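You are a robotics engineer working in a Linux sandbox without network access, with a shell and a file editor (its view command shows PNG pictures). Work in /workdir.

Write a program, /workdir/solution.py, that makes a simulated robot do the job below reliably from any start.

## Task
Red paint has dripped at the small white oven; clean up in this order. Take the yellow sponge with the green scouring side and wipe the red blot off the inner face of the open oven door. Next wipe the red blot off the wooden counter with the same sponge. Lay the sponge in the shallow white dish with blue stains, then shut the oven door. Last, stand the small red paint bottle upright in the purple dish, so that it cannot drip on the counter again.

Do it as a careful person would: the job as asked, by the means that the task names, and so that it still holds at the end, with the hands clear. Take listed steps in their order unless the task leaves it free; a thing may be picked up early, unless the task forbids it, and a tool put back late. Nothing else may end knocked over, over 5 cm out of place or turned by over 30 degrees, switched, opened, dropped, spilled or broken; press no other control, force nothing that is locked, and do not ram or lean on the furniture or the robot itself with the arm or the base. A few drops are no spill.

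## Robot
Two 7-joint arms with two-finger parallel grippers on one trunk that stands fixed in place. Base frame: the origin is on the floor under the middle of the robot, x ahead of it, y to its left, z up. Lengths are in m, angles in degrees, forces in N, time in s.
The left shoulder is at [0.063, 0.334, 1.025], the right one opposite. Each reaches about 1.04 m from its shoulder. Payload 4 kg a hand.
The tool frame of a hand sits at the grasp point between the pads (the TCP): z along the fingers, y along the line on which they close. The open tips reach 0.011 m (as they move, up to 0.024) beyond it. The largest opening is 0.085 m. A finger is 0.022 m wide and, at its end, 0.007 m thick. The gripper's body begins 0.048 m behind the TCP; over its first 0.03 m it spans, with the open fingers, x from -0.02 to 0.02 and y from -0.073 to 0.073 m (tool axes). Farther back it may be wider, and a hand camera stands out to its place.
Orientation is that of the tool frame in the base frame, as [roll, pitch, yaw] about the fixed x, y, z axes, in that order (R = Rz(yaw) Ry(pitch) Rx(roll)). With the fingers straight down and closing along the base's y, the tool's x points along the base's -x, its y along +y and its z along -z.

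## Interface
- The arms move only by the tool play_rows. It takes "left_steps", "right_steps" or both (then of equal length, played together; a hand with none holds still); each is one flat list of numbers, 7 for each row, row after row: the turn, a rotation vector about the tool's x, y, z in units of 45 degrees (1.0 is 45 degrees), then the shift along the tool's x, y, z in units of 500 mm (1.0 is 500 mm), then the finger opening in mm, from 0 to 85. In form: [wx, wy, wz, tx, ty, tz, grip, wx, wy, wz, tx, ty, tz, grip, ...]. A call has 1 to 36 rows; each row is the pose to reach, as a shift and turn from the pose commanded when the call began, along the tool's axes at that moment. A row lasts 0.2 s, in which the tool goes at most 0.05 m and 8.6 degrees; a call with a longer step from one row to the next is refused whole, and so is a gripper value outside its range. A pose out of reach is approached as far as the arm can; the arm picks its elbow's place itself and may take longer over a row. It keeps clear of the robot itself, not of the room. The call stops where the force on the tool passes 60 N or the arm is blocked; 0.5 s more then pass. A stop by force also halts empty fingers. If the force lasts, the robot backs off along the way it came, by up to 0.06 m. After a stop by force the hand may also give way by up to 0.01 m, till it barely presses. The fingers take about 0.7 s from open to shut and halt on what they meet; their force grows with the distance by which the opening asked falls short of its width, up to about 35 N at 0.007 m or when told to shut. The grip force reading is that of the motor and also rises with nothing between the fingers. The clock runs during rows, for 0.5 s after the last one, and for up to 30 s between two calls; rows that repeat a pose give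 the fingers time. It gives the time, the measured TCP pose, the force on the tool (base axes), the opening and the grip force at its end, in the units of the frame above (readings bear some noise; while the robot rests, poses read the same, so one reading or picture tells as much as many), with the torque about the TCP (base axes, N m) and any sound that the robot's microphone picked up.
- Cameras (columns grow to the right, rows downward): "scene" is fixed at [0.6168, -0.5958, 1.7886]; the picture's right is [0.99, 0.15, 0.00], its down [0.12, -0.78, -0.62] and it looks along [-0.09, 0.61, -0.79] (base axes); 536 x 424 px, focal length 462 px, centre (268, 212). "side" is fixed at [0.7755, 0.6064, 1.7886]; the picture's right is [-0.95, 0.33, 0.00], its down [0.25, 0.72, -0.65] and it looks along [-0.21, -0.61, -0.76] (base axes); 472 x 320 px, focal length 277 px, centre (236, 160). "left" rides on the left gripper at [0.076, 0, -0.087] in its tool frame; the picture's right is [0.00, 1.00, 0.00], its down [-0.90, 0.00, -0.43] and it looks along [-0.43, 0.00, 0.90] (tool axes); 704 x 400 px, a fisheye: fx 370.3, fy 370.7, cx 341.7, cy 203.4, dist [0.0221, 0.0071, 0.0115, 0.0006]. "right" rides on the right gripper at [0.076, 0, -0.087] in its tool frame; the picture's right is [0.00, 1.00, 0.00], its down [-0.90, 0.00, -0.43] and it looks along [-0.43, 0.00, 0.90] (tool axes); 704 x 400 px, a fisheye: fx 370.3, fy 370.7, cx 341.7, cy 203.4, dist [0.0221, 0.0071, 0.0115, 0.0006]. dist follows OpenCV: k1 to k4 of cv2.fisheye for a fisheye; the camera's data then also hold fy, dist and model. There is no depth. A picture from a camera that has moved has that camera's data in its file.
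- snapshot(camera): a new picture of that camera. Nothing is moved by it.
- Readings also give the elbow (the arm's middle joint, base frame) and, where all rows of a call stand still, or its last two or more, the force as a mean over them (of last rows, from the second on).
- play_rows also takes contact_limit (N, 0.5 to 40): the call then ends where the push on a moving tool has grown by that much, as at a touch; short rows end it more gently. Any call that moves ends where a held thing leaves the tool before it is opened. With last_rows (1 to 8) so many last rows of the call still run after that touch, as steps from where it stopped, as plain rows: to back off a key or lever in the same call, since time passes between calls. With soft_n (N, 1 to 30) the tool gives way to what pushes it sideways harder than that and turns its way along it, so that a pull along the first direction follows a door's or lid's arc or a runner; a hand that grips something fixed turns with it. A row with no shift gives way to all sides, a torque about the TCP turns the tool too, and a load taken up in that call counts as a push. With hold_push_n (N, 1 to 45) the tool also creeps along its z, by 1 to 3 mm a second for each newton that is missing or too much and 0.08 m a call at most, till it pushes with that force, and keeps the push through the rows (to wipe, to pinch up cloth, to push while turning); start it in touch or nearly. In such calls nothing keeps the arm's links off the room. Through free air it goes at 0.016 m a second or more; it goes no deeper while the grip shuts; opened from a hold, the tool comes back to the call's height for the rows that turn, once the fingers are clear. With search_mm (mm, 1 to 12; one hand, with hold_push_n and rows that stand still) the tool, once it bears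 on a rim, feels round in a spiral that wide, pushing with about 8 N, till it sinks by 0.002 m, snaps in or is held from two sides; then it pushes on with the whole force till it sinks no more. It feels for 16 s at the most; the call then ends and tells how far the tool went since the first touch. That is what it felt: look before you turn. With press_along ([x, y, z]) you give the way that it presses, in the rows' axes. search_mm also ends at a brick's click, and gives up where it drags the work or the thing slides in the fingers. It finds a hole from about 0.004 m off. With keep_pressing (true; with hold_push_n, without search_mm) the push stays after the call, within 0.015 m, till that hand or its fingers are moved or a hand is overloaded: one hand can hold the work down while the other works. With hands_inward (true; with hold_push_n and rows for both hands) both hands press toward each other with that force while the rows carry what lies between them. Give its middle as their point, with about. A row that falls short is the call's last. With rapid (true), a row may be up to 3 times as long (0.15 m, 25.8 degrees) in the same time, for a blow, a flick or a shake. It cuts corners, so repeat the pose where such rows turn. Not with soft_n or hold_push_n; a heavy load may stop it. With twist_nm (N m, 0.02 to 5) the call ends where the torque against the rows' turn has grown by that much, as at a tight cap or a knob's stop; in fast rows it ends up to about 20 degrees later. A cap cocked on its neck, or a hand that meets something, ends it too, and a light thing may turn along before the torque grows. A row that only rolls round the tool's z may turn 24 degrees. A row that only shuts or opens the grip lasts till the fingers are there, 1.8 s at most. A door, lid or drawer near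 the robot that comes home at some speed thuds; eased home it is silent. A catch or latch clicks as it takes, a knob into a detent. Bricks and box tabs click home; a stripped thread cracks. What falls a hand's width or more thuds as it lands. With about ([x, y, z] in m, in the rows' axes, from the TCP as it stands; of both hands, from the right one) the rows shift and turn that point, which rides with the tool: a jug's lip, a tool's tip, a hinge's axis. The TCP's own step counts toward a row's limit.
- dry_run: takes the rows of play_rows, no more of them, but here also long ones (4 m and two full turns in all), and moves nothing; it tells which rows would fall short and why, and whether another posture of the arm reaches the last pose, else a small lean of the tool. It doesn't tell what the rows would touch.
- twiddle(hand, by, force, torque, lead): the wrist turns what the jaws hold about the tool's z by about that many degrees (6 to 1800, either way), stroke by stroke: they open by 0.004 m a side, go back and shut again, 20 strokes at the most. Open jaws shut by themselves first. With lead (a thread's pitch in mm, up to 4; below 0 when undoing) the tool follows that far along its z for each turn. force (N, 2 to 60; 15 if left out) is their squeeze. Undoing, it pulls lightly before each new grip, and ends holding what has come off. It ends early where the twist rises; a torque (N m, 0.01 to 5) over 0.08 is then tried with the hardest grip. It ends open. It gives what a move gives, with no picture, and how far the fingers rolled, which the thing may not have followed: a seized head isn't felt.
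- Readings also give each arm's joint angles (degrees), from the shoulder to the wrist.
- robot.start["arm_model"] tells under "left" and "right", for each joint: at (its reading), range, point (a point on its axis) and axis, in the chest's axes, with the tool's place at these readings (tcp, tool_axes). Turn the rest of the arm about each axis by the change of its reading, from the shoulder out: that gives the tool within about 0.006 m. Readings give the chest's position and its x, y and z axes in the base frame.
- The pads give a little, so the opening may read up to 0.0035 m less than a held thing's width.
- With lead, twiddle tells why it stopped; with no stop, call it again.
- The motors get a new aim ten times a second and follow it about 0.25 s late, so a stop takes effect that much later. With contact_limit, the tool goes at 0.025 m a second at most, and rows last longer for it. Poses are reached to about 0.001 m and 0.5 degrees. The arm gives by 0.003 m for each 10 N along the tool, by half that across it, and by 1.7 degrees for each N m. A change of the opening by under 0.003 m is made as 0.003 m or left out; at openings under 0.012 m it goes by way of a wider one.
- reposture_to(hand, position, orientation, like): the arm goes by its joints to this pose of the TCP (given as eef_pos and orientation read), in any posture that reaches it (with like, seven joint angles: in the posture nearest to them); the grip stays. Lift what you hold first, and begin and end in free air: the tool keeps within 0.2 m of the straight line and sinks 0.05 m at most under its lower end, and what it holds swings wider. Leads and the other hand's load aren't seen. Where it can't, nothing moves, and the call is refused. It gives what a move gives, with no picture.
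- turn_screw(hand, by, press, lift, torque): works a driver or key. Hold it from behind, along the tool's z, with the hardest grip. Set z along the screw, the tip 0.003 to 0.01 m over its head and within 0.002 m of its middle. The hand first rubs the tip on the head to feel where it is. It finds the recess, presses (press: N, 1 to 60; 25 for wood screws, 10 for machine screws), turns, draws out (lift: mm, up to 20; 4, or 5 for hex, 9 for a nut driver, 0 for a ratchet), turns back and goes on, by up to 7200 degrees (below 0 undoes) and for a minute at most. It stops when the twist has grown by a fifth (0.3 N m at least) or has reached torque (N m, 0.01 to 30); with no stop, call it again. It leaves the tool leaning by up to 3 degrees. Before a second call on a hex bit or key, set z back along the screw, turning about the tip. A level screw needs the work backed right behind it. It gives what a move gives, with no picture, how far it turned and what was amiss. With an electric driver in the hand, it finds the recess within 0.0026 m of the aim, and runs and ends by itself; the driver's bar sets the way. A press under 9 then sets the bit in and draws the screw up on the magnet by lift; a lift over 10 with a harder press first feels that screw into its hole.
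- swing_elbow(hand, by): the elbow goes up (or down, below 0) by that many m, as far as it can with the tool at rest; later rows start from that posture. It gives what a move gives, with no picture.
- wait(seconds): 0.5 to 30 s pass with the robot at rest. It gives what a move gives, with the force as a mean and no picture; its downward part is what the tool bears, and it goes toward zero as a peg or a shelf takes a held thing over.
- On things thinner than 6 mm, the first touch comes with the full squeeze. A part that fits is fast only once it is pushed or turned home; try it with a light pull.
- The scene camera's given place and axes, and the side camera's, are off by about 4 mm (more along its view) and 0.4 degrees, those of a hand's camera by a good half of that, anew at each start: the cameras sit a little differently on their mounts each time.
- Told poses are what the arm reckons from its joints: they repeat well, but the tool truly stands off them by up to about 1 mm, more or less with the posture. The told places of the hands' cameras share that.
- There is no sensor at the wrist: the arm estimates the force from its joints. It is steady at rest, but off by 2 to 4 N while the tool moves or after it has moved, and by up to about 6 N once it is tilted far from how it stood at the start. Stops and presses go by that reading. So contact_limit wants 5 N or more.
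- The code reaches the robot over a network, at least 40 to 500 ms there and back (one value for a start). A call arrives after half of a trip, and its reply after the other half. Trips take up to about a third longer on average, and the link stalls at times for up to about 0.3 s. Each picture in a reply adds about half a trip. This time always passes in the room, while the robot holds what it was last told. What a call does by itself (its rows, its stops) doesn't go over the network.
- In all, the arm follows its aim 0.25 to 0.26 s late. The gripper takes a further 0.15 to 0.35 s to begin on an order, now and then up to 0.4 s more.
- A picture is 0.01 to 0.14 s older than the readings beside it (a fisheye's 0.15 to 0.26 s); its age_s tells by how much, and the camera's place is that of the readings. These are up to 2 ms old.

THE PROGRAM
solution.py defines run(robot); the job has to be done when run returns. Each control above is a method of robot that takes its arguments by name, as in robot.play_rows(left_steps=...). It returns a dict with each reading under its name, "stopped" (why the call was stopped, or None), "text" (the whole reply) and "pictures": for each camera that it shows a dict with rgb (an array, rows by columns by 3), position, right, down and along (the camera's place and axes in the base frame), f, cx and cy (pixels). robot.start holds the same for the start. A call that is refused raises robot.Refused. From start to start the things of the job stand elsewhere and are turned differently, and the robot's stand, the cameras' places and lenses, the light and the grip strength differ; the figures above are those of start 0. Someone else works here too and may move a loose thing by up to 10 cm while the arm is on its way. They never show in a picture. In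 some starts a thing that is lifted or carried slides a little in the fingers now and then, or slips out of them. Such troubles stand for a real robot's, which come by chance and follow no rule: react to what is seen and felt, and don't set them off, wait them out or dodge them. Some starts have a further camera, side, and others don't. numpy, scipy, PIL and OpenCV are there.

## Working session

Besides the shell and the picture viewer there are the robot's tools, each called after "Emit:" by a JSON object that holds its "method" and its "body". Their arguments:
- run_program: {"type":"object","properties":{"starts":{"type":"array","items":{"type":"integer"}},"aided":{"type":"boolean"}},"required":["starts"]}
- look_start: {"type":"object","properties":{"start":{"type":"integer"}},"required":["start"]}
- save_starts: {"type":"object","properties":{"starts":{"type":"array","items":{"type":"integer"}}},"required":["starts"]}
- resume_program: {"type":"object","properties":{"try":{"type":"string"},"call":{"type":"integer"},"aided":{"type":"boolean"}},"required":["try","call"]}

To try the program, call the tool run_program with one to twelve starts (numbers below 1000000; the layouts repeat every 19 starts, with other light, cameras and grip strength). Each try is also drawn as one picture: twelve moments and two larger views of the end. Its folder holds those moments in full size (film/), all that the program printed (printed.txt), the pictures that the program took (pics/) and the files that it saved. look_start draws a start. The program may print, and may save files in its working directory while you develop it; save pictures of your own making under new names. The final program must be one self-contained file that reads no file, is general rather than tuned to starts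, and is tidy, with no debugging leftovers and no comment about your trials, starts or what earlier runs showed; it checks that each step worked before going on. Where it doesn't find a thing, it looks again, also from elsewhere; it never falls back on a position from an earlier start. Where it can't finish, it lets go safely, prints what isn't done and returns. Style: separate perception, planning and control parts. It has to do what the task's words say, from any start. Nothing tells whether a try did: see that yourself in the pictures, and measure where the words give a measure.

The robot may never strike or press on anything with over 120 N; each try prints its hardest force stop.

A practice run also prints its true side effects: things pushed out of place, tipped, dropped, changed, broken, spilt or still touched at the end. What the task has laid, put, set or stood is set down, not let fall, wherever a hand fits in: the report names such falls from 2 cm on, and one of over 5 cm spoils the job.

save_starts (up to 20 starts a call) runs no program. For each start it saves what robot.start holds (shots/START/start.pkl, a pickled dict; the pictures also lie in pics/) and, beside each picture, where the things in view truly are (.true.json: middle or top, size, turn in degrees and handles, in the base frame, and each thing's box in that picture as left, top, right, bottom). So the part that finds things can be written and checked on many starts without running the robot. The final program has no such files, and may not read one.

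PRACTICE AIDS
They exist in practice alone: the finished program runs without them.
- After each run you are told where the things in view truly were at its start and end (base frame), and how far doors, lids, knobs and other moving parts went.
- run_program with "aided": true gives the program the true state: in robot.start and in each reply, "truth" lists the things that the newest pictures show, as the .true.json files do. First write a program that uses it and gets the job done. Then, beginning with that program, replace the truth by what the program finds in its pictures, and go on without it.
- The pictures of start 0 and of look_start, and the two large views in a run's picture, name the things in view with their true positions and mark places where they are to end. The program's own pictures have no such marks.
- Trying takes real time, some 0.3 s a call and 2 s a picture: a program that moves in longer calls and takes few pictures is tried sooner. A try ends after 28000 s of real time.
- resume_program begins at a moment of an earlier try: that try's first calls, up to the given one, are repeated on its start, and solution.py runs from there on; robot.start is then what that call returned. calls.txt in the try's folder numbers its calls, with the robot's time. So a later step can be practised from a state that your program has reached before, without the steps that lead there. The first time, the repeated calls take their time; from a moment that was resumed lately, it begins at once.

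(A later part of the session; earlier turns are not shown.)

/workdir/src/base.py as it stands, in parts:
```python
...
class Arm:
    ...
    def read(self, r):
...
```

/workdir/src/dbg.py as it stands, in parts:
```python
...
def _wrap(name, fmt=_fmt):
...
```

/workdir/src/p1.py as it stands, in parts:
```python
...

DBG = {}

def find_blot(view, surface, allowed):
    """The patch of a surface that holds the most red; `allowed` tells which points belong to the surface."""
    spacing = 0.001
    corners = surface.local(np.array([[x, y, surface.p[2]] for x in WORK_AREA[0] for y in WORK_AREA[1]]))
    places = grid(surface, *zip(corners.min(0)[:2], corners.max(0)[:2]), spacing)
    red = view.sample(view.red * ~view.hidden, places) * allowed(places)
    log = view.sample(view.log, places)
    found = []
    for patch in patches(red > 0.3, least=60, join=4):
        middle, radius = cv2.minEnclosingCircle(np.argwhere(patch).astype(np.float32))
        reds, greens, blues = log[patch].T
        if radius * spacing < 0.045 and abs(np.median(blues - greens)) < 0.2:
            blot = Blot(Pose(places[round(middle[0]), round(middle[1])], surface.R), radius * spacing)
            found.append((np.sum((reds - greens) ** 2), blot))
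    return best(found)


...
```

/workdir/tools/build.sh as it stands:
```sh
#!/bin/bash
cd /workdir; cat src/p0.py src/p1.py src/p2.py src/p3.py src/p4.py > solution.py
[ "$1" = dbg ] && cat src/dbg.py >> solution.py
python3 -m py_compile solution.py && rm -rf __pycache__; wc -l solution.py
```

```bash
cd /workdir && cut -c1-210 runs/026_start0/log.txt; tail -32 runs/017_start6/log.txt | cut -c1-170
```

```text
#1 t377.2    l play 4  [0.6301, 0.2802, 1.0895] F [-1.7, 1.4, 0.5] gap 0.06 0.0 q [4, 16, -4, 88, 6, 47, -10]
#2 t377.2 find_bottle Bottle([0.699, 0.271, 0.92] yaw 104 up [-0.22, 0.86, 0.45]) cpu 0.2
#2 t377.2 plan_bottle_grasp Grasp(Pose([0.689, 0.31, 0.954] h104 l0) slide 0.000 clear 0.005) cpu 0.0
#3 t382.3    l play 18  [0.6893, 0.3096, 1.0292] F [-1.9, 0.1, 0.2] gap 0.06 0.1 q [6, 49, 16, 34, -12, 98, -101]
#4 t382.3 find_bottle Bottle([0.708, 0.268, 0.92] yaw 106 up [-0.27, 0.9, 0.36]) cpu 0.2
#5 t384.3    l play 3  [0.6941, 0.3133, 0.9907] F [-1.2, 0.6, 0.8] gap 0.06 0.1 q [4, 48, 14, 44, -16, 88, -100]
#6 t387.3    l play 11 {'contact_limit': 10} [0.6948, 0.3095, 0.9497] F [-1.0, 0.3, 1.4] gap 0.06 0.1 q [4, 48, 14, 50, -16, 81, -99]
#7 t389.5    l play 4  [0.6948, 0.3095, 0.9498] F [-0.9, 0.4, 1.4] gap 0.0328 29.4 q [4, 48, 14, 50, -16, 81, -99]
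#8 t391.1    l play 4  [0.6953, 0.31, 0.9706] F [-1.1, 0.6, -0.2] gap 0.0324 30.1 q [4, 48, 14, 48, -16, 84, -100]
#9 t391.1 HELD bottle true-believed(tool mm) [0.0, -0.0, 3.0] {'centre': [0.695, 0.312, 0.956], 'tilt': 70}
#9 t391.1 refit_held SAME top 0.59 gain 0.13 [4.0, 0.0, 0.0] cpu 0.0
#9 t391.1 plan_setting Pose([0.695, 0.267, 0.954] h80 l63) cpu 0.0
#10 t394.9    l play 13  [0.6948, 0.2669, 1.0073] F [-5.2, 1.6, 1.5] gap 0.0324 29.3 q [41, 64, 37, 43, 29, 91, -102]
#11 t394.9 HELD bottle true-believed(tool mm) [0.0, -1.0, 3.0] {'centre': [0.697, 0.281, 1.004], 'tilt': 1}
#11 t394.9 refit_held SAME top 0.39 gain 0.10 [4.0, 2.0, 4.0] cpu 0.0
#11 t394.9 still_there False 0.00 cpu 0.0
#12 t399.4    l play 15  [0.572, 0.2794, 1.0704] F [-1.1, 1.5, -2.6] gap 0.0324 29.8 q [3, 9, -6, 100, 7, 42, -12]
#13 t399.4 HELD bottle true-believed(tool mm) [-1.0, -0.0, 3.0] {'centre': [0.582, 0.279, 1.059], 'tilt': 34}
#13 t399.4 refit_held SAME top 0.65 gain 0.08 [-5.0, 8.0, -3.0] cpu 0.0
#13 t399.4 find_dish Dish([0.693, 0.282] 0.036) cpu 0.2
#13 t399.4 plan_setting Pose([0.681, 0.281, 0.954] h10 l63) cpu 0.0
#14 t403.2    l play 9  [0.6808, 0.2815, 0.9758] F [-3.6, 2.1, -2.6] gap 0.0324 29.2 q [58, 45, 66, 122, 20, -28, -58]
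#15 t405.5    l play 11 {'contact_limit': 5} [0.6807, 0.2812, 0.957] F [-2.9, -0.3, -0.9] gap 0.0324 28.8 q [58, 48, 64, 123, 18, -32, -58] stopped in row 7 (left hand): the force on the tool changed by as much
#16 t407.5    l play 4  [0.6808, 0.281, 0.957] F [-2.6, -0.6, -1.3] gap 0.0596 0.0 q [58, 48, 65, 123, 18, -32, -58]
#17 t409.6    l play 7  [0.6098, 0.2688, 0.9931] F [-2.1, 2.0, -2.2] gap 0.0596 0.0 q [72, 40, 74, 133, 17, -29, -54]
#18 t412.9    l play 8  [0.6341, 0.2815, 1.0907] F [-2.3, 0.9, 0.3] gap 0.0596 0.1 q [8, 16, 1, 86, 4, 48, -8]
#19 t412.9 MOVED separated paint bottle [0.582, 0.279, 1.059] {'centre': [0.695, 0.283, 0.953], 'tilt': 0}
#19 t412.9 find_bottle Bottle([0.693, 0.285, 0.904] yaw 0 up [0.0, 0.0, 1.0]) cpu 0.1
#20 t412.9 still_there True 0.93 cpu 0.0
#21 t416.6    l play 9  [0.5393, 0.3406, 1.2288] F [-2.6, 0.4, -0.7] gap 0.0596 0.2 q [1, 0, 3, 81, -1, 66, 2]
#22 t418.2    r play 4  [0.5396, -0.1798, 1.2301] F [-1.0, 1.3, -1.2] gap 0.0852 0.1 q [37, 5, 14, 76, 12, 70, -25]
#100 t210.4    l play 5  [0.6483, 0.2337, 1.0544] F [1.3, -0.3, 0.8] gap 0.0562 0.1 q [1, 20, -12, 88, 6, 42, -4]
#101 t212.2    l play 5  [0.5884, 0.2337, 1.09] F [1.2, -1.4, 0.4] gap 0.0601 0.0 q [8, 11, -7, 94, 13, 47, -22]
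#102 t212.2 MOVED separated paint bottle [0.688, 0.227, 1.007] {'centre': [0.687, 0.226, 0.953], 'tilt': 0}
#102 t212.2 find_bottle Bottle([0.688, 0.228, 0.904] yaw 0 up [0.0, 0.0, 1.0]) cpu 0.2
#103 t214.1    l play 5  [0.6285, 0.2273, 1.0902] F [-0.2, 0.3, -0.6] gap 0.0601 0.0 q [8, 17, -7, 86, 12, 49, -20]
#104 t214.1 find_bottle Bottle([0.688, 0.228, 0.904] yaw 0 up [0.0, 0.0, 1.0]) cpu 0.2
#104 t214.1 plan_bottle_grasp Grasp(Pose([0.683, 0.229, 0.973] h-10 l30) slide 0.000 clear 0.048) cpu 0.1
#105 t216.2    l play 5  [0.6458, 0.2356, 1.0377] F [-1.0, -0.7, -0.1] gap 0.0601 0.1 q [0, 21, -12, 91, 7, 39, -4]
#106 t216.2 find_bottle None cpu 0.1
#107 t217.6    l play 3  [0.663, 0.2324, 1.0072] F [0.6, 0.1, 2.1] gap 0.0601 0.1 q [1, 25, -11, 91, 8, 35, -5]
#108 t220.4    l play 11 {'contact_limit': 10} [0.6834, 0.2294, 0.9725] F [-2.6, -0.6, 2.6] gap 0.0601 0.0 q [3, 29, -10, 90, 9, 31, -6]
#109 t222.2    l play 4  [0.6834, 0.2292, 0.9727] F [-2.5, -0.8, 2.4] gap 0.0338 20.6 q [3, 29, -10, 90, 9, 31, -6]
#110 t223.6    l play 4  [0.6833, 0.2291, 0.9928] F [-0.7, 1.6, -2.1] gap 0.0338 20.7 q [2, 28, -10, 88, 8, 35, -6]
#111 t223.6 HELD bottle true-believed(tool mm) [0.0, -0.0, 0.0] {'centre': [0.688, 0.228, 0.973], 'tilt': 0}
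#111 t223.6 refit_held SAME top 0.19 gain 0.03 [-1.0, 1.0, 2.0] cpu 0.0
#111 t223.6 plan_setting Pose([0.684, 0.228, 0.972] h-10 l30) cpu 0.0
#112 t225.4    l play 5  [0.6835, 0.2281, 1.0261] F [-0.2, -0.5, -2.0] gap 0.0338 20.5 q [2, 26, -10, 84, 8, 40, -5]
#113 t225.4 HELD bottle true-believed(tool mm) [-0.0, 0.0, 0.0] {'centre': [0.688, 0.227, 1.006], 'tilt': 0}
#113 t225.4 refit_held SAME top 0.18 gain 0.05 [-2.0, 2.0, 3.0] cpu 0.0
#113 t225.4 still_there True 0.92 cpu 0.0
#113 t225.4 plan_setting Pose([0.684, 0.228, 0.972] h-10 l30) cpu 0.0
#114 t227.2    l play 5  [0.6832, 0.2284, 0.9928] F [-1.0, -0.2, 1.1] gap 0.0338 19.9 q [2, 28, -10, 88, 8, 35, -5]
#115 t229.4    l play 11 {'contact_limit': 5} [0.6839, 0.2284, 0.9727] F [-0.1, 0.9, 2.6] gap 0.0338 20.9 q [2, 29, -10, 90, 8, 31, -5] stopped in row 8 (left hand): the 
#116 t231.4    l play 4  [0.6839, 0.2284, 0.9727] F [0.2, 0.9, 2.5] gap 0.0601 0.1 q [2, 29, -10, 90, 8, 31, -5]
#117 t233.4    l play 7  [0.6443, 0.2347, 1.042] F [-0.9, -0.9, -0.3] gap 0.0601 0.1 q [1, 20, -11, 90, 6, 40, -4]
#118 t235.0    l play 5  [0.6279, 0.227, 1.0902] F [0.2, 0.2, 0.4] gap 0.0601 0.0 q [9, 17, -6, 86, 12, 48, -20]
#119 t235.0 MOVED separated paint bottle [0.688, 0.227, 1.006] {'centre': [0.688, 0.228, 0.953], 'tilt': 0}
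#119 t235.0 find_bottle None cpu 0.2
#120 t235.0 find_bottle Bottle([0.689, 0.232, 0.904] yaw 0 up [0.0, 0.0, 1.0]) cpu 0.2
#121 t235.0 still_there True 0.94 cpu 0.0
#122 t238.3    l play 9  [0.54, 0.3396, 1.2308] F [-1.3, -1.0, -0.9] gap 0.0601 0.0 q [-4, 1, -2, 80, -1, 68, 2]
#123 t239.7    r play 4  [0.5406, -0.1803, 1.2297] F [0.2, -0.1, 1.9] gap 0.085 0.2 q [36, 5, 12, 76, 12, 69, -25]
```

```bash
cd /workdir && python3 - <<'E'
import re
s=open('src/p1.py').read()
s=re.sub(r'\n *DBG\["[a-z]+"\] = [^\n]*','',s).replace("\nDBG = {}\n","")
s=s.replace("> 0.35\n\ndef find_blot","> 0.35\n\n\ndef find_blot")
open('src/p1.py','w').write(s)
s=open('src/dbg.py').read()
s=re.sub(r'_wrap\("refit_held".*\n','_wrap("refit_held", lambda r, a: "SAME" if r is a[2] else "SLID")\n',s)
s=re.sub(r'_wrap\("still_there".*\n','_wrap("still_there")\n',s)
open('src/dbg.py','w').write(s)
E
grep -n DBG src/p*.py; tools/build.sh; awk 'length>120{print FILENAME": "FNR": "length}' solution.py; python3 -m pyflakes solution.py 2>&1 | head; python3 -m pycodestyle --max-line-length=120 solution.py 2>&1 | head; python3 - <<'E'
import re,collections
s=open('/workdir/solution.py').read()
c=collections.Counter(re.findall(r'[A-Za-z_]\w*',s))
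for n in set(re.findall(r'(?:def|class) (\w+)',s))|set(re.findall(r'\b([A-Z][A-Z_]+)\b',s))|set(re.findall(r'self\.(\w+) =',s))|set(re.findall(r'import (\w+)',s)):
    if c[n]<2: print('once',n)
E
cat tools/brief.sh; tools/build.sh dbg
```

```text
1469 solution.py
solution.py: 442: 121
solution.py: 805: 124
python3.13: No module named pyflakes
python3.13: No module named pycodestyle
once MORPH_CLOSE
once __call__
once MORPH_ELLIPSE
once MORPH_OPEN
once __mul__
once INTER_LINEAR
once numpy
#!/bin/bash
# brief.sh RUN : condensed logs
for d in /workdir/runs/$1_*; do echo -n "$(basename $d | sed 's/.*start//'): "; 
grep -E "red_marks|plan_drag|plan_sponge_grasp G|refit|still_there|plan_bottle|plan_aside|None" $d/log.txt | awk '{ if ($3=="red_marks") printf "m%s ",$5; else if ($4=="None") printf "%s=None ",$3; else if ($3=="plan_drag") printf "DRAG "; else if ($3=="refit_held") { if ($4=="SLID") printf "(SLID %s %s %s%s%s) ",$6,$8,$9,$10,$11; else if ($8>g) g=$8 } else if ($3=="still_there") { if ($4=="False"||$5<0.5) printf "there%s ",$5 } else if ($3=="plan_aside") printf "ASIDE "; else printf "%s[%s %s %s] ",($3=="plan_bottle_grasp"?"B":"G"),$7,$8,$12 } END {printf "maxgain %s",g}' | tr -d ')'; echo; done
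1543 solution.py
```

Emit:
{"method": "run_program", "body": {"starts": [77,78,79,82,83,84,87,88,90,94], "aided": true}}

```text
start 77: the program ran to its end; ended at 198 s after 80 calls; force stops 0; side effects: none; picture: runs/027_start77/film.png
truly, at the start (base frame, m): sponge middle [0.581, -0.093, 0.916]; mixing dish middle [0.74, -0.011, 0.91], turned -179.0 degrees; clay oven door middle [0.667, -0.311, 0.938], turned to 82.7 degrees (shut 0.0, open 88.0); separated paint bottle middle [0.624, 0.177, 0.949], turned -125.0 degrees; bead sorting dish middle [0.735, 0.217, 0.918], turned 89.0 degrees
truly, at the end (base frame, m): sponge middle [0.741, -0.01, 0.924]; mixing dish middle [0.74, -0.011, 0.91], turned -179.0 degrees; clay oven door middle [0.787, -0.311, 1.043], turned to -0.0 degrees (shut 0.0, open 88.0); separated paint bottle middle [0.735, 0.219, 0.953], turned -121.0 degrees; bead sorting dish middle [0.735, 0.217, 0.918], turned 89.0 degrees; sealed bead barrel middle [0.61, 0.41, 0.95], turned 0.0 degrees; lump of clay middle [0.579, 0.528, 0.914]; bead tumbler start key middle [0.85, 0.27, 1.012], slid to -0.0 (shut 0.0, open 0.003); lump of clay middle [0.672, 0.527, 0.916]; clay star middle [0.924, -0.324, 1.169], turned 40.0 degrees; bead tumbler front roller middle [0.846, 0.38, 0.94], turned to 0.0 degrees (shut 0.0, open 360.0); clay star middle [0.925, -0.373, 1.169], turned 0.0 degrees; bead tumbler middle [0.88, 0.343, 0.955], turned -90.0 degrees; clay oven temperature dial middle [0.773, -0.532, 1.092], turned to 0.0 degrees (shut 0.0, open 270.0); baking tile middle [0.95, -0.35, 1.163], turned 0.0 degrees
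truly, parts that move: clay oven door turns from 0 (shut) to 88 (open) degrees: 82.7 at the start, -0 to 82.7 on the way, -0 at the end; bead tumbler start key slides from 0 (shut) to 3 (open) mm: -0 at the start, -0 to -0 on the way, -0 at the end; bead tumbler front roller turns from 0 (shut) to 360 (open) degrees: 0 at the start, 0 to 0 on the way, 0 at the end; clay oven temperature dial turns from 0 (shut) to 270 (open) degrees: 0 at the start, 0 to 0 on the way, 0 at the end; clay scale tare button slides from 0 (shut) to 2 (open) mm: -0 at the start, -0 to -0 on the way, -0 at the end; clay oven timer dial turns from 0 (shut) to 270 (open) degrees: -0 at the start, -0 to -0 on the way, -0 at the end; bead tumbler rear roller turns from 0 (shut) to 360 (open) degrees: 0 at the start, 0 to 0 on the way, 0 at the end; paint shaker start key slides from 0 (shut) to 3 (open) mm: -0 at the start, -0 to -0 on the way, -0 at the end
Done: look over the counter.
Done: wipe the oven door.
Done: wipe the counter.
Done: lay the sponge in the white dish.
Done: shut the oven door.
Done: stand the paint bottle in the purple dish.

start 78: the program ran to its end; ended at 208 s after 81 calls; force stops 0; side effects: none; picture: runs/027_start78/film.png
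truly, at the start (base frame, m): sponge middle [0.616, -0.045, 0.916]; mixing dish middle [0.77, 0.0, 0.91], turned 0.0 degrees; clay oven door middle [0.667, -0.261, 0.938], turned to 82.7 degrees (shut 0.0, open 88.0); separated paint bottle middle [0.626, 0.368, 0.949], turned -14.0 degrees; bead sorting dish middle [0.714, 0.22, 0.918], turned 108.0 degrees
truly, at the end (base frame, m): sponge middle [0.771, 0.003, 0.924]; mixing dish middle [0.77, 0.0, 0.91], turned 0.0 degrees; clay oven door middle [0.787, -0.261, 1.043], turned to -0.0 degrees (shut 0.0, open 88.0); separated paint bottle middle [0.709, 0.227, 0.953], turned -12.0 degrees; bead sorting dish middle [0.714, 0.22, 0.918], turned 107.0 degrees; sealed bead barrel middle [0.61, 0.46, 0.95], turned 0.0 degrees; bead tumbler start key middle [0.85, 0.32, 1.012], slid to -0.0 (shut 0.0, open 0.003); lump of clay middle [0.579, 0.578, 0.914]; clay star middle [0.924, -0.274, 1.169], turned 40.0 degrees; clay oven temperature dial middle [0.773, -0.482, 1.092], turned to 0.0 degrees (shut 0.0, open 270.0); lump of clay middle [0.672, 0.577, 0.916]; clay star middle [0.925, -0.323, 1.169], turned 0.0 degrees; bead tumbler front roller middle [0.846, 0.43, 0.94], turned to 0.0 degrees (shut 0.0, open 360.0); baking tile middle [0.95, -0.3, 1.163], turned 0.0 degrees; bead tumbler middle [0.88, 0.393, 0.955], turned -90.0 degrees; clay oven timer dial middle [0.773, -0.482, 0.994], turned to -0.0 degrees (shut 0.0, open 270.0)
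truly, parts that move: clay oven door turns from 0 (shut) to 88 (open) degrees: 82.7 at the start, -0 to 82.7 on the way, -0 at the end; bead tumbler start key slides from 0 (shut) to 3 (open) mm: -0 at the start, -0 to -0 on the way, -0 at the end; bead tumbler front roller turns from 0 (shut) to 360 (open) degrees: 0 at the start, 0 to 0 on the way, 0 at the end; clay oven temperature dial turns from 0 (shut) to 270 (open) degrees: 0 at the start, 0 to 0 on the way, 0 at the end; clay oven timer dial turns from 0 (shut) to 270 (open) degrees: -0 at the start, -0 to -0 on the way, -0 at the end; clay scale tare button slides from 0 (shut) to 2 (open) mm: -0 at the start, -0 to -0 on the way, -0 at the end; gift bows drawer slides from 0 (shut) to 350 (open) mm: 0 at the start, 0 to 0 on the way, 0 at the end; bead tumbler rear roller turns from 0 (shut) to 360 (open) degrees: 0 at the start, 0 to 0 on the way, 0 at the end
Done: look over the counter.
Done: wipe the oven door.
Done: wipe the counter.
Done: lay the sponge in the white dish.
Done: shut the oven door.
Done: stand the paint bottle in the purple dish.

start 79: the program ran to its end; ended at 217 s after 82 calls; force stops 0; side effects: none; picture: runs/027_start79/film.png
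truly, at the start (base frame, m): sponge middle [0.588, -0.041, 0.916]; mixing dish middle [0.77, 0.0, 0.91], turned 0.0 degrees; clay oven door middle [0.667, -0.261, 0.938], turned to 82.7 degrees (shut 0.0, open 88.0); separated paint bottle middle [0.733, 0.481, 0.949], turned -60.0 degrees; bead sorting dish middle [0.744, 0.188, 0.918], turned 95.0 degrees
truly, at the end (base frame, m): sponge middle [0.765, 0.0, 0.924]; mixing dish middle [0.767, 0.0, 0.91], turned 0.0 degrees; clay oven door middle [0.787, -0.261, 1.043], turned to -0.0 degrees (shut 0.0, open 88.0); separated paint bottle middle [0.746, 0.191, 0.953], turned -60.0 degrees; bead sorting dish middle [0.744, 0.188, 0.918], turned 95.0 degrees; sealed bead barrel middle [0.61, 0.46, 0.95], turned 0.0 degrees; bead tumbler start key middle [0.85, 0.32, 1.012], slid to -0.0 (shut 0.0, open 0.003); lump of clay middle [0.579, 0.578, 0.914]; clay star middle [0.924, -0.274, 1.169], turned 40.0 degrees; clay oven temperature dial middle [0.773, -0.482, 1.092], turned to 0.0 degrees (shut 0.0, open 270.0); clay star middle [0.925, -0.323, 1.169], turned 0.0 degrees; lump of clay middle [0.672, 0.577, 0.916]; bead tumbler front roller middle [0.846, 0.43, 0.94], turned to 0.0 degrees (shut 0.0, open 360.0); baking tile middle [0.95, -0.3, 1.163], turned 0.0 degrees; bead tumbler middle [0.88, 0.393, 0.955], turned -90.0 degrees; clay oven timer dial middle [0.773, -0.482, 0.994], turned to -0.0 degrees (shut 0.0, open 270.0)
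truly, parts that move: clay oven door turns from 0 (shut) to 88 (open) degrees: 82.7 at the start, -0 to 82.7 on the way, -0 at the end; bead tumbler start key slides from 0 (shut) to 3 (open) mm: -0 at the start, -0 to -0 on the way, -0 at the end; bead tumbler front roller turns from 0 (shut) to 360 (open) degrees: 0 at the start, 0 to 0 on the way, 0 at the end; clay oven temperature dial turns from 0 (shut) to 270 (open) degrees: 0 at the start, 0 to 0 on the way, 0 at the end; clay oven timer dial turns from 0 (shut) to 270 (open) degrees: -0 at the start, -0 to -0 on the way, -0 at the end; clay scale tare button slides from 0 (shut) to 2 (open) mm: -0 at the start, -0 to -0 on the way, -0 at the end; gift bows drawer slides from 0 (shut) to 350 (open) mm: 0 at the start, 0 to 0 on the way, 0 at the end; bead tumbler rear roller turns from 0 (shut) to 360 (open) degrees: 0 at the start, 0 to 0 on the way, 0 at the end
Done: look over the counter.
Done: wipe the oven door.
Done: wipe the counter.
Done: lay the sponge in the white dish.
Done: shut the oven door.
Done: stand the paint bottle in the purple dish.

start 82: the program ran to its end; ended at 232 s after 84 calls; force stops 0; side effects: none; picture: runs/027_start82/film.png
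truly, at the start (base frame, m): sponge middle [0.638, -0.073, 0.916]; mixing dish middle [0.77, -0.05, 0.91], turned 0.0 degrees; clay oven door middle [0.667, -0.311, 0.938], turned to 82.7 degrees (shut 0.0, open 88.0); separated paint bottle middle [0.695, 0.093, 0.949], turned -128.0 degrees; bead sorting dish middle [0.688, 0.225, 0.918], turned -93.0 degrees
truly, at the end (base frame, m): sponge middle [0.769, -0.051, 0.924]; mixing dish middle [0.769, -0.05, 0.91], turned 0.0 degrees; clay oven door middle [0.787, -0.311, 1.043], turned to -0.0 degrees (shut 0.0, open 88.0); separated paint bottle middle [0.689, 0.225, 0.953], turned -128.0 degrees; bead sorting dish middle [0.688, 0.225, 0.918], turned -93.0 degrees; sealed bead barrel middle [0.61, 0.41, 0.95], turned 0.0 degrees; lump of clay middle [0.579, 0.528, 0.914]; bead tumbler start key middle [0.85, 0.27, 1.012], slid to -0.0 (shut 0.0, open 0.003); lump of clay middle [0.672, 0.527, 0.916]; clay star middle [0.924, -0.324, 1.169], turned 40.0 degrees; bead tumbler front roller middle [0.846, 0.38, 0.94], turned to 0.0 degrees (shut 0.0, open 360.0); clay star middle [0.925, -0.373, 1.169], turned 0.0 degrees; clay oven temperature dial middle [0.773, -0.532, 1.092], turned to 0.0 degrees (shut 0.0, open 270.0); bead tumbler middle [0.88, 0.343, 0.955], turned -90.0 degrees; baking tile middle [0.95, -0.35, 1.163], turned 0.0 degrees
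truly, parts that move: clay oven door turns from 0 (shut) to 88 (open) degrees: 82.7 at the start, -0 to 82.7 on the way, -0 at the end; bead tumbler start key slides from 0 (shut) to 3 (open) mm: -0 at the start, -0 to -0 on the way, -0 at the end; bead tumbler front roller turns from 0 (shut) to 360 (open) degrees: 0 at the start, 0 to 0 on the way, 0 at the end; clay oven temperature dial turns from 0 (shut) to 270 (open) degrees: 0 at the start, 0 to 0 on the way, 0 at the end; clay scale tare button slides from 0 (shut) to 2 (open) mm: -0 at the start, -0 to -0 on the way, -0 at the end; clay oven timer dial turns from 0 (shut) to 270 (open) degrees: -0 at the start, -0 to -0 on the way, -0 at the end; bead tumbler rear roller turns from 0 (shut) to 360 (open) degrees: 0 at the start, 0 to 0 on the way, 0 at the end; paint shaker start key slides from 0 (shut) to 3 (open) mm: -0 at the start, -0 to -0 on the way, -0 at the end
Done: look over the counter.
Done: wipe the oven door.
Done: wipe the counter.
Done: lay the sponge in the white dish.
Done: shut the oven door.
Done: stand the paint bottle in the purple dish.

start 83: the program ran to its end; ended at 176 s after 74 calls; force stops 0; side effects: none; picture: runs/027_start83/film.png
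truly, at the start (base frame, m): sponge middle [0.645, -0.093, 0.916]; mixing dish middle [0.77, -0.05, 0.91], turned 0.0 degrees; clay oven door middle [0.667, -0.311, 0.938], turned to 82.7 degrees (shut 0.0, open 88.0); separated paint bottle middle [0.601, 0.303, 0.949], turned -8.0 degrees; bead sorting dish middle [0.715, 0.237, 0.918], turned 72.0 degrees
truly, at the end (base frame, m): sponge middle [0.767, -0.048, 0.924]; mixing dish middle [0.768, -0.05, 0.91], turned -1.0 degrees; clay oven door middle [0.787, -0.311, 1.043], turned to -0.0 degrees (shut 0.0, open 88.0); separated paint bottle middle [0.716, 0.24, 0.953], turned -4.0 degrees; bead sorting dish middle [0.715, 0.237, 0.918], turned 72.0 degrees; sealed bead barrel middle [0.61, 0.41, 0.95], turned 0.0 degrees; lump of clay middle [0.579, 0.528, 0.914]; bead tumbler start key middle [0.85, 0.27, 1.012], slid to -0.0 (shut 0.0, open 0.003); lump of clay middle [0.672, 0.527, 0.916]; clay star middle [0.924, -0.324, 1.169], turned 40.0 degrees; bead tumbler front roller middle [0.846, 0.38, 0.94], turned to 0.0 degrees (shut 0.0, open 360.0); clay star middle [0.925, -0.373, 1.169], turned 0.0 degrees; clay oven temperature dial middle [0.773, -0.532, 1.092], turned to -0.0 degrees (shut 0.0, open 270.0); bead tumbler middle [0.88, 0.343, 0.955], turned -90.0 degrees; baking tile middle [0.95, -0.35, 1.163], turned 0.0 degrees
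truly, parts that move: clay oven door turns from 0 (shut) to 88 (open) degrees: 82.7 at the start, -0 to 82.7 on the way, -0 at the end; bead tumbler start key slides from 0 (shut) to 3 (open) mm: -0 at the start, -0 to -0 on the way, -0 at the end; bead tumbler front roller turns from 0 (shut) to 360 (open) degrees: 0 at the start, 0 to 0 on the way, 0 at the end; clay oven temperature dial turns from 0 (shut) to 270 (open) degrees: -0 at the start, -0 to -0 on the way, -0 at the end; clay scale tare button slides from 0 (shut) to 2 (open) mm: -0 at the start, -0 to -0 on the way, -0 at the end; clay oven timer dial turns from 0 (shut) to 270 (open) degrees: -0 at the start, -0 to -0 on the way, -0 at the end; bead tumbler rear roller turns from 0 (shut) to 360 (open) degrees: 0 at the start, 0 to 0 on the way, 0 at the end; paint shaker start key slides from 0 (shut) to 3 (open) mm: -0 at the start, -0 to -0 on the way, -0 at the end
Done: look over the counter.
Done: wipe the oven door.
Done: wipe the counter.
Done: lay the sponge in the white dish.
Done: shut the oven door.
Done: stand the paint bottle in the purple dish.

start 84: the program ran to its end; ended at 224 s after 81 calls; force stops 0; side effects: none; picture: runs/027_start84/film.png
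truly, at the start (base frame, m): sponge middle [0.564, -0.165, 0.916]; mixing dish middle [0.77, -0.1, 0.91], turned 0.0 degrees; clay oven door middle [0.667, -0.361, 0.938], turned to 82.7 degrees (shut 0.0, open 88.0); separated paint bottle middle [0.527, 0.232, 0.949], turned -172.0 degrees; bead sorting dish middle [0.694, 0.106, 0.918], turned -178.0 degrees
truly, at the end (base frame, m): sponge middle [0.769, -0.1, 0.924]; mixing dish middle [0.769, -0.1, 0.91], turned 0.0 degrees; clay oven door middle [0.787, -0.361, 1.043], turned to -0.0 degrees (shut 0.0, open 88.0); separated paint bottle middle [0.693, 0.106, 0.953], turned -173.0 degrees; bead sorting dish middle [0.694, 0.106, 0.918], turned -178.0 degrees; sealed bead barrel middle [0.61, 0.36, 0.95], turned 0.0 degrees; lump of clay middle [0.579, 0.478, 0.914]; lump of clay middle [0.672, 0.477, 0.916]; bead tumbler start key middle [0.85, 0.22, 1.012], slid to -0.0 (shut 0.0, open 0.003); bead tumbler front roller middle [0.846, 0.33, 0.94], turned to 0.0 degrees (shut 0.0, open 360.0); clay star middle [0.924, -0.374, 1.169], turned 40.0 degrees; separated paint bottle middle [0.6, 0.67, 0.949], turned -90.0 degrees
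truly, parts that move: clay oven door turns from 0 (shut) to 88 (open) degrees: 82.7 at the start, -0 to 82.7 on the way, -0 at the end; bead tumbler start key slides from 0 (shut) to 3 (open) mm: -0 at the start, -0 to -0 on the way, -0 at the end; bead tumbler front roller turns from 0 (shut) to 360 (open) degrees: 0 at the start, 0 to 0 on the way, 0 at the end; clay scale tare button slides from 0 (shut) to 2 (open) mm: -0 at the start, -0 to -0 on the way, -0 at the end; gift bows drawer slides from 0 (shut) to 350 (open) mm: 0 at the start, 0 to 0 on the way, 0 at the end; clay oven timer dial turns from 0 (shut) to 270 (open) degrees: -0 at the start, -0 to -0 on the way, -0 at the end; clay oven temperature dial turns from 0 (shut) to 270 (open) degrees: 0 at the start, 0 to 0 on the way, 0 at the end; bead tumbler rear roller turns from 0 (shut) to 360 (open) degrees: 0 at the start, 0 to 0 on the way, 0 at the end
Done: look over the counter.
Done: wipe the oven door.
Done: wipe the counter.
Done: lay the sponge in the white dish.
Done: shut the oven door.
Done: stand the paint bottle in the purple dish.

start 87: the program ran to its end; ended at 209 s after 87 calls; force stops 0; side effects: none; picture: runs/027_start87/film.png
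truly, at the start (base frame, m): sponge middle [0.61, -0.115, 0.916]; mixing dish middle [0.77, -0.05, 0.91], turned 0.0 degrees; clay oven door middle [0.667, -0.311, 0.938], turned to 82.7 degrees (shut 0.0, open 88.0); separated paint bottle middle [0.54, 0.248, 0.949], turned 126.0 degrees; bead sorting dish middle [0.701, 0.193, 0.918], turned -28.0 degrees
truly, at the end (base frame, m): sponge middle [0.77, -0.046, 0.924]; mixing dish middle [0.77, -0.05, 0.91], turned 0.0 degrees; clay oven door middle [0.787, -0.311, 1.043], turned to -0.0 degrees (shut 0.0, open 88.0); separated paint bottle middle [0.7, 0.195, 0.953], turned 125.0 degrees; bead sorting dish middle [0.701, 0.193, 0.918], turned -28.0 degrees; sealed bead barrel middle [0.61, 0.41, 0.95], turned 0.0 degrees; lump of clay middle [0.579, 0.528, 0.914]; bead tumbler start key middle [0.85, 0.27, 1.012], slid to -0.0 (shut 0.0, open 0.003); lump of clay middle [0.672, 0.527, 0.916]; clay star middle [0.924, -0.324, 1.169], turned 40.0 degrees; bead tumbler front roller middle [0.846, 0.38, 0.94], turned to 0.0 degrees (shut 0.0, open 360.0); clay star middle [0.925, -0.373, 1.169], turned 0.0 degrees; clay oven temperature dial middle [0.773, -0.532, 1.092], turned to -0.0 degrees (shut 0.0, open 270.0); bead tumbler middle [0.88, 0.343, 0.955], turned -90.0 degrees; baking tile middle [0.95, -0.35, 1.163], turned 0.0 degrees
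truly, parts that move: clay oven door turns from 0 (shut) to 88 (open) degrees: 82.7 at the start, -0 to 82.7 on the way, -0 at the end; bead tumbler start key slides from 0 (shut) to 3 (open) mm: -0 at the start, -0 to -0 on the way, -0 at the end; bead tumbler front roller turns from 0 (shut) to 360 (open) degrees: 0 at the start, 0 to 0 on the way, 0 at the end; clay oven temperature dial turns from 0 (shut) to 270 (open) degrees: -0 at the start, -0 to -0 on the way, -0 at the end; clay scale tare button slides from 0 (shut) to 2 (open) mm: -0 at the start, -0 to -0 on the way, -0 at the end; clay oven timer dial turns from 0 (shut) to 270 (open) degrees: -0 at the start, -0 to -0 on the way, -0 at the end; bead tumbler rear roller turns from 0 (shut) to 360 (open) degrees: 0 at the start, 0 to 0 on the way, 0 at the end
Done: look over the counter.
Done: wipe the oven door.
Done: wipe the counter.
Done: lay the sponge in the white dish.
Done: shut the oven door.
Done: stand the paint bottle in the purple dish.

start 88: the program ran to its end; ended at 236 s after 92 calls; force stops 0; side effects: none; picture: runs/027_start88/film.png
truly, at the start (base frame, m): sponge middle [0.587, -0.091, 0.916]; mixing dish middle [0.82, -0.05, 0.91], turned 0.0 degrees; clay oven door middle [0.717, -0.311, 0.938], turned to 82.7 degrees (shut 0.0, open 88.0); separated paint bottle middle [0.65, 0.121, 0.949], turned -146.0 degrees; bead sorting dish middle [0.743, 0.235, 0.918], turned -176.0 degrees
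truly, at the end (base frame, m): sponge middle [0.817, -0.048, 0.924]; mixing dish middle [0.815, -0.05, 0.91], turned 0.0 degrees; clay oven door middle [0.837, -0.311, 1.043], turned to -0.0 degrees (shut 0.0, open 88.0); separated paint bottle middle [0.74, 0.237, 0.953], turned -146.0 degrees; bead sorting dish middle [0.743, 0.235, 0.918], turned -176.0 degrees; sealed bead barrel middle [0.66, 0.41, 0.95], turned 0.0 degrees; lump of clay middle [0.629, 0.528, 0.914]; lump of clay middle [0.722, 0.527, 0.916]; bead tumbler start key middle [0.9, 0.27, 1.012], slid to -0.0 (shut 0.0, open 0.003)
truly, parts that move: clay oven door turns from 0 (shut) to 88 (open) degrees: 82.7 at the start, -0 to 82.7 on the way, -0 at the end; bead tumbler start key slides from 0 (shut) to 3 (open) mm: -0 at the start, -0 to -0 on the way, -0 at the end; clay scale tare button slides from 0 (shut) to 2 (open) mm: -0 at the start, -0 to -0 on the way, -0 at the end; gift bows drawer slides from 0 (shut) to 350 (open) mm: 0 at the start, 0 to 0 on the way, 0 at the end; clay oven timer dial turns from 0 (shut) to 270 (open) degrees: -0 at the start, -0 to -0 on the way, -0 at the end; clay oven temperature dial turns from 0 (shut) to 270 (open) degrees: 0 at the start, 0 to 0 on the way, 0 at the end; bead tumbler front roller turns from 0 (shut) to 360 (open) degrees: 0 at the start, 0 to 0 on the way, 0 at the end; bead tumbler rear roller turns from 0 (shut) to 360 (open) degrees: 0 at the start, 0 to 0 on the way, 0 at the end
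Done: look over the counter.
Done: wipe the oven door.
Done: wipe the counter.
Done: lay the sponge in the white dish.
Done: shut the oven door.
Done: stand the paint bottle in the purple dish.

start 90: the program ran to its end; ended at 207 s after 80 calls; force stops 0; side effects: none; picture: runs/027_start90/film.png
truly, at the start (base frame, m): sponge middle [0.548, -0.101, 0.916]; mixing dish middle [0.77, -0.05, 0.91], turned 0.0 degrees; clay oven door middle [0.667, -0.311, 0.938], turned to 82.7 degrees (shut 0.0, open 88.0); separated paint bottle middle [0.567, 0.268, 0.949], turned -156.0 degrees; bead sorting dish middle [0.69, 0.247, 0.918], turned -114.0 degrees
truly, at the end (base frame, m): sponge middle [0.77, -0.052, 0.924]; mixing dish middle [0.769, -0.05, 0.91], turned 0.0 degrees; clay oven door middle [0.787, -0.311, 1.043], turned to -0.0 degrees (shut 0.0, open 88.0); separated paint bottle middle [0.691, 0.249, 0.953], turned -155.0 degrees; bead sorting dish middle [0.69, 0.247, 0.918], turned -114.0 degrees; sealed bead barrel middle [0.61, 0.41, 0.95], turned 0.0 degrees; lump of clay middle [0.579, 0.528, 0.914]; bead tumbler start key middle [0.85, 0.27, 1.012], slid to -0.0 (shut 0.0, open 0.003); lump of clay middle [0.672, 0.527, 0.916]; clay star middle [0.924, -0.324, 1.169], turned 40.0 degrees; bead tumbler front roller middle [0.846, 0.38, 0.94], turned to 0.0 degrees (shut 0.0, open 360.0); clay star middle [0.925, -0.373, 1.169], turned 0.0 degrees; clay oven temperature dial middle [0.773, -0.532, 1.092], turned to 0.0 degrees (shut 0.0, open 270.0); bead tumbler middle [0.88, 0.343, 0.955], turned -90.0 degrees; baking tile middle [0.95, -0.35, 1.163], turned 0.0 degrees
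truly, parts that move: clay oven door turns from 0 (shut) to 88 (open) degrees: 82.7 at the start, -0 to 82.7 on the way, -0 at the end; bead tumbler start key slides from 0 (shut) to 3 (open) mm: -0 at the start, -0 to -0 on the way, -0 at the end; bead tumbler front roller turns from 0 (shut) to 360 (open) degrees: 0 at the start, 0 to 0 on the way, 0 at the end; clay oven temperature dial turns from 0 (shut) to 270 (open) degrees: 0 at the start, 0 to 0 on the way, 0 at the end; clay scale tare button slides from 0 (shut) to 2 (open) mm: -0 at the start, -0 to -0 on the way, -0 at the end; gift bows drawer slides from 0 (shut) to 350 (open) mm: 0 at the start, 0 to 0 on the way, 0 at the end; clay oven timer dial turns from 0 (shut) to 270 (open) degrees: -0 at the start, -0 to -0 on the way, -0 at the end; bead tumbler rear roller turns from 0 (shut) to 360 (open) degrees: 0 at the start, 0 to 0 on the way, 0 at the end
Done: look over the counter.
Done: wipe the oven door.
Done: wipe the counter.
Done: lay the sponge in the white dish.
Done: shut the oven door.
Done: stand the paint bottle in the purple dish.

start 94: the program ran to its end; ended at 194 s after 74 calls; force stops 0; side effects: none; picture: runs/027_start94/film.png
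truly, at the start (base frame, m): sponge middle [0.564, -0.109, 0.916]; mixing dish middle [0.748, 0.003, 0.91], turned 169.0 degrees; clay oven door middle [0.667, -0.311, 0.938], turned to 82.7 degrees (shut 0.0, open 88.0); separated paint bottle middle [0.577, 0.306, 0.949], turned 95.0 degrees; bead sorting dish middle [0.703, 0.262, 0.918], turned -119.0 degrees
truly, at the end (base frame, m): sponge middle [0.751, 0.005, 0.923]; mixing dish middle [0.749, 0.003, 0.91], turned 169.0 degrees; clay oven door middle [0.787, -0.311, 1.043], turned to -0.0 degrees (shut 0.0, open 88.0); separated paint bottle middle [0.7, 0.261, 0.953], turned 90.0 degrees; bead sorting dish middle [0.703, 0.262, 0.918], turned -119.0 degrees; sealed bead barrel middle [0.61, 0.41, 0.95], turned 0.0 degrees; lump of clay middle [0.579, 0.528, 0.914]; bead tumbler start key middle [0.85, 0.27, 1.012], slid to -0.0 (shut 0.0, open 0.003); lump of clay middle [0.672, 0.527, 0.916]; clay star middle [0.924, -0.324, 1.169], turned 40.0 degrees; bead tumbler front roller middle [0.846, 0.38, 0.94], turned to 0.0 degrees (shut 0.0, open 360.0); clay star middle [0.925, -0.373, 1.169], turned 0.0 degrees; clay oven temperature dial middle [0.773, -0.532, 1.092], turned to 0.0 degrees (shut 0.0, open 270.0); bead tumbler middle [0.88, 0.343, 0.955], turned -90.0 degrees; baking tile middle [0.95, -0.35, 1.163], turned 0.0 degrees
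truly, parts that move: clay oven door turns from 0 (shut) to 88 (open) degrees: 82.7 at the start, -0 to 82.7 on the way, -0 at the end; bead tumbler start key slides from 0 (shut) to 3 (open) mm: -0 at the start, -0 to -0 on the way, -0 at the end; bead tumbler front roller turns from 0 (shut) to 360 (open) degrees: 0 at the start, 0 to 0 on the way, 0 at the end; clay oven temperature dial turns from 0 (shut) to 270 (open) degrees: 0 at the start, 0 to 0 on the way, 0 at the end; clay scale tare button slides from 0 (shut) to 2 (open) mm: -0 at the start, -0 to -0 on the way, -0 at the end; gift bows drawer slides from 0 (shut) to 350 (open) mm: 0 at the start, 0 to 0 on the way, 0 at the end; clay oven timer dial turns from 0 (shut) to 270 (open) degrees: -0 at the start, -0 to -0 on the way, -0 at the end; bead tumbler rear roller turns from 0 (shut) to 360 (open) degrees: 0 at the start, 0 to 0 on the way, 0 at the end
Done: look over the counter.
Done: wipe the oven door.
Done: wipe the counter.
Done: lay the sponge in the white dish.
Done: shut the oven door.
Done: stand the paint bottle in the purple dish.
```

```bash
cd /workdir; cat tools/build.sh; wc -l src/p*.py; awk 'length>120{print FILENAME": "FNR": "$0}' src/p*.py; tools/brief.sh 027 | head -80
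```

```text
#!/bin/bash
cd /workdir; cat src/p0.py src/p1.py src/p2.py src/p3.py src/p4.py > solution.py
[ "$1" = dbg ] && cat src/dbg.py >> solution.py
python3 -m py_compile solution.py && rm -rf __pycache__; wc -l solution.py
  281 src/p0.py
  419 src/p1.py
  279 src/p2.py
  107 src/p3.py
  383 src/p4.py
 1469 total
src/p1.py: 161:     """The open door, from the edges of its dark frame. The front and left edges, where the hand works, fix its place."""
src/p2.py: 105:     slide = leftward * (Door.WIDTH / 2 + 0.008 - room.door.hinge.local(sheltered)[:, 1].min(initial=Door.WIDTH / 2 + 0.008))
77: plan_sponge_grasp=None DRAG G[h10 l30 0.009] G[h11 l30 0.008] m3172 m0 m1444 m0 find_door=None B[h-10 l30 0.037] (SLID 0.0   maxgain 
78: plan_sponge_grasp=None DRAG G[h-77 l20 0.028] G[h-79 l20 0.028] m3230 m0 m1558 m0 find_door=None B[h70 l30 0.025] maxgain 
79: plan_sponge_grasp=None DRAG G[h24 l20 0.012] G[h24 l20 0.013] m3176 m0 m1572 m0 find_door=None B[h-10 l20 0.022] maxgain 
82: G[h-7 l20 0.009] G[h-8 l20 0.008] m3195 m0 m1629 m68 m0 find_door=None B[h-10 l30 0.031] maxgain 
83: G[h82 l20 0.015] G[h80 l30 0.009] m2976 m0 m1410 m0 find_door=None B[h20 l30 0.019] maxgain 
84: plan_sponge_grasp=None DRAG G[h5 l20 0.008] G[h4 l20 0.008] m2840 m0 m1482 m0 find_door=None B[h-10 l30 0.058] maxgain 
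87: plan_sponge_grasp=None DRAG plan_sponge_grasp=None DRAG G[h12 l20 0.012] G[h13 l20 0.013] m3266 m0 m1460 m0 find_door=None B[h-10 l30 0.076] maxgain 
88: G[h264 l20 0.032] G[h264 l20 0.026] m3173 m3026 m0 m1515 m36 m31 m0 find_door=None B[h-10 l30 0.050] maxgain 
90: plan_sponge_grasp=None DRAG G[h64 l20 0.015] G[h64 l30 0.011] m3225 m0 m1476 m0 find_door=None B[h-10 l30 0.046] maxgain 
94: G[h267 l30 0.021] G[h267 l30 0.019] m3130 m0 m1504 m0 find_door=None B[h10 l30 0.022] (SLID 0.0   maxgain 
```

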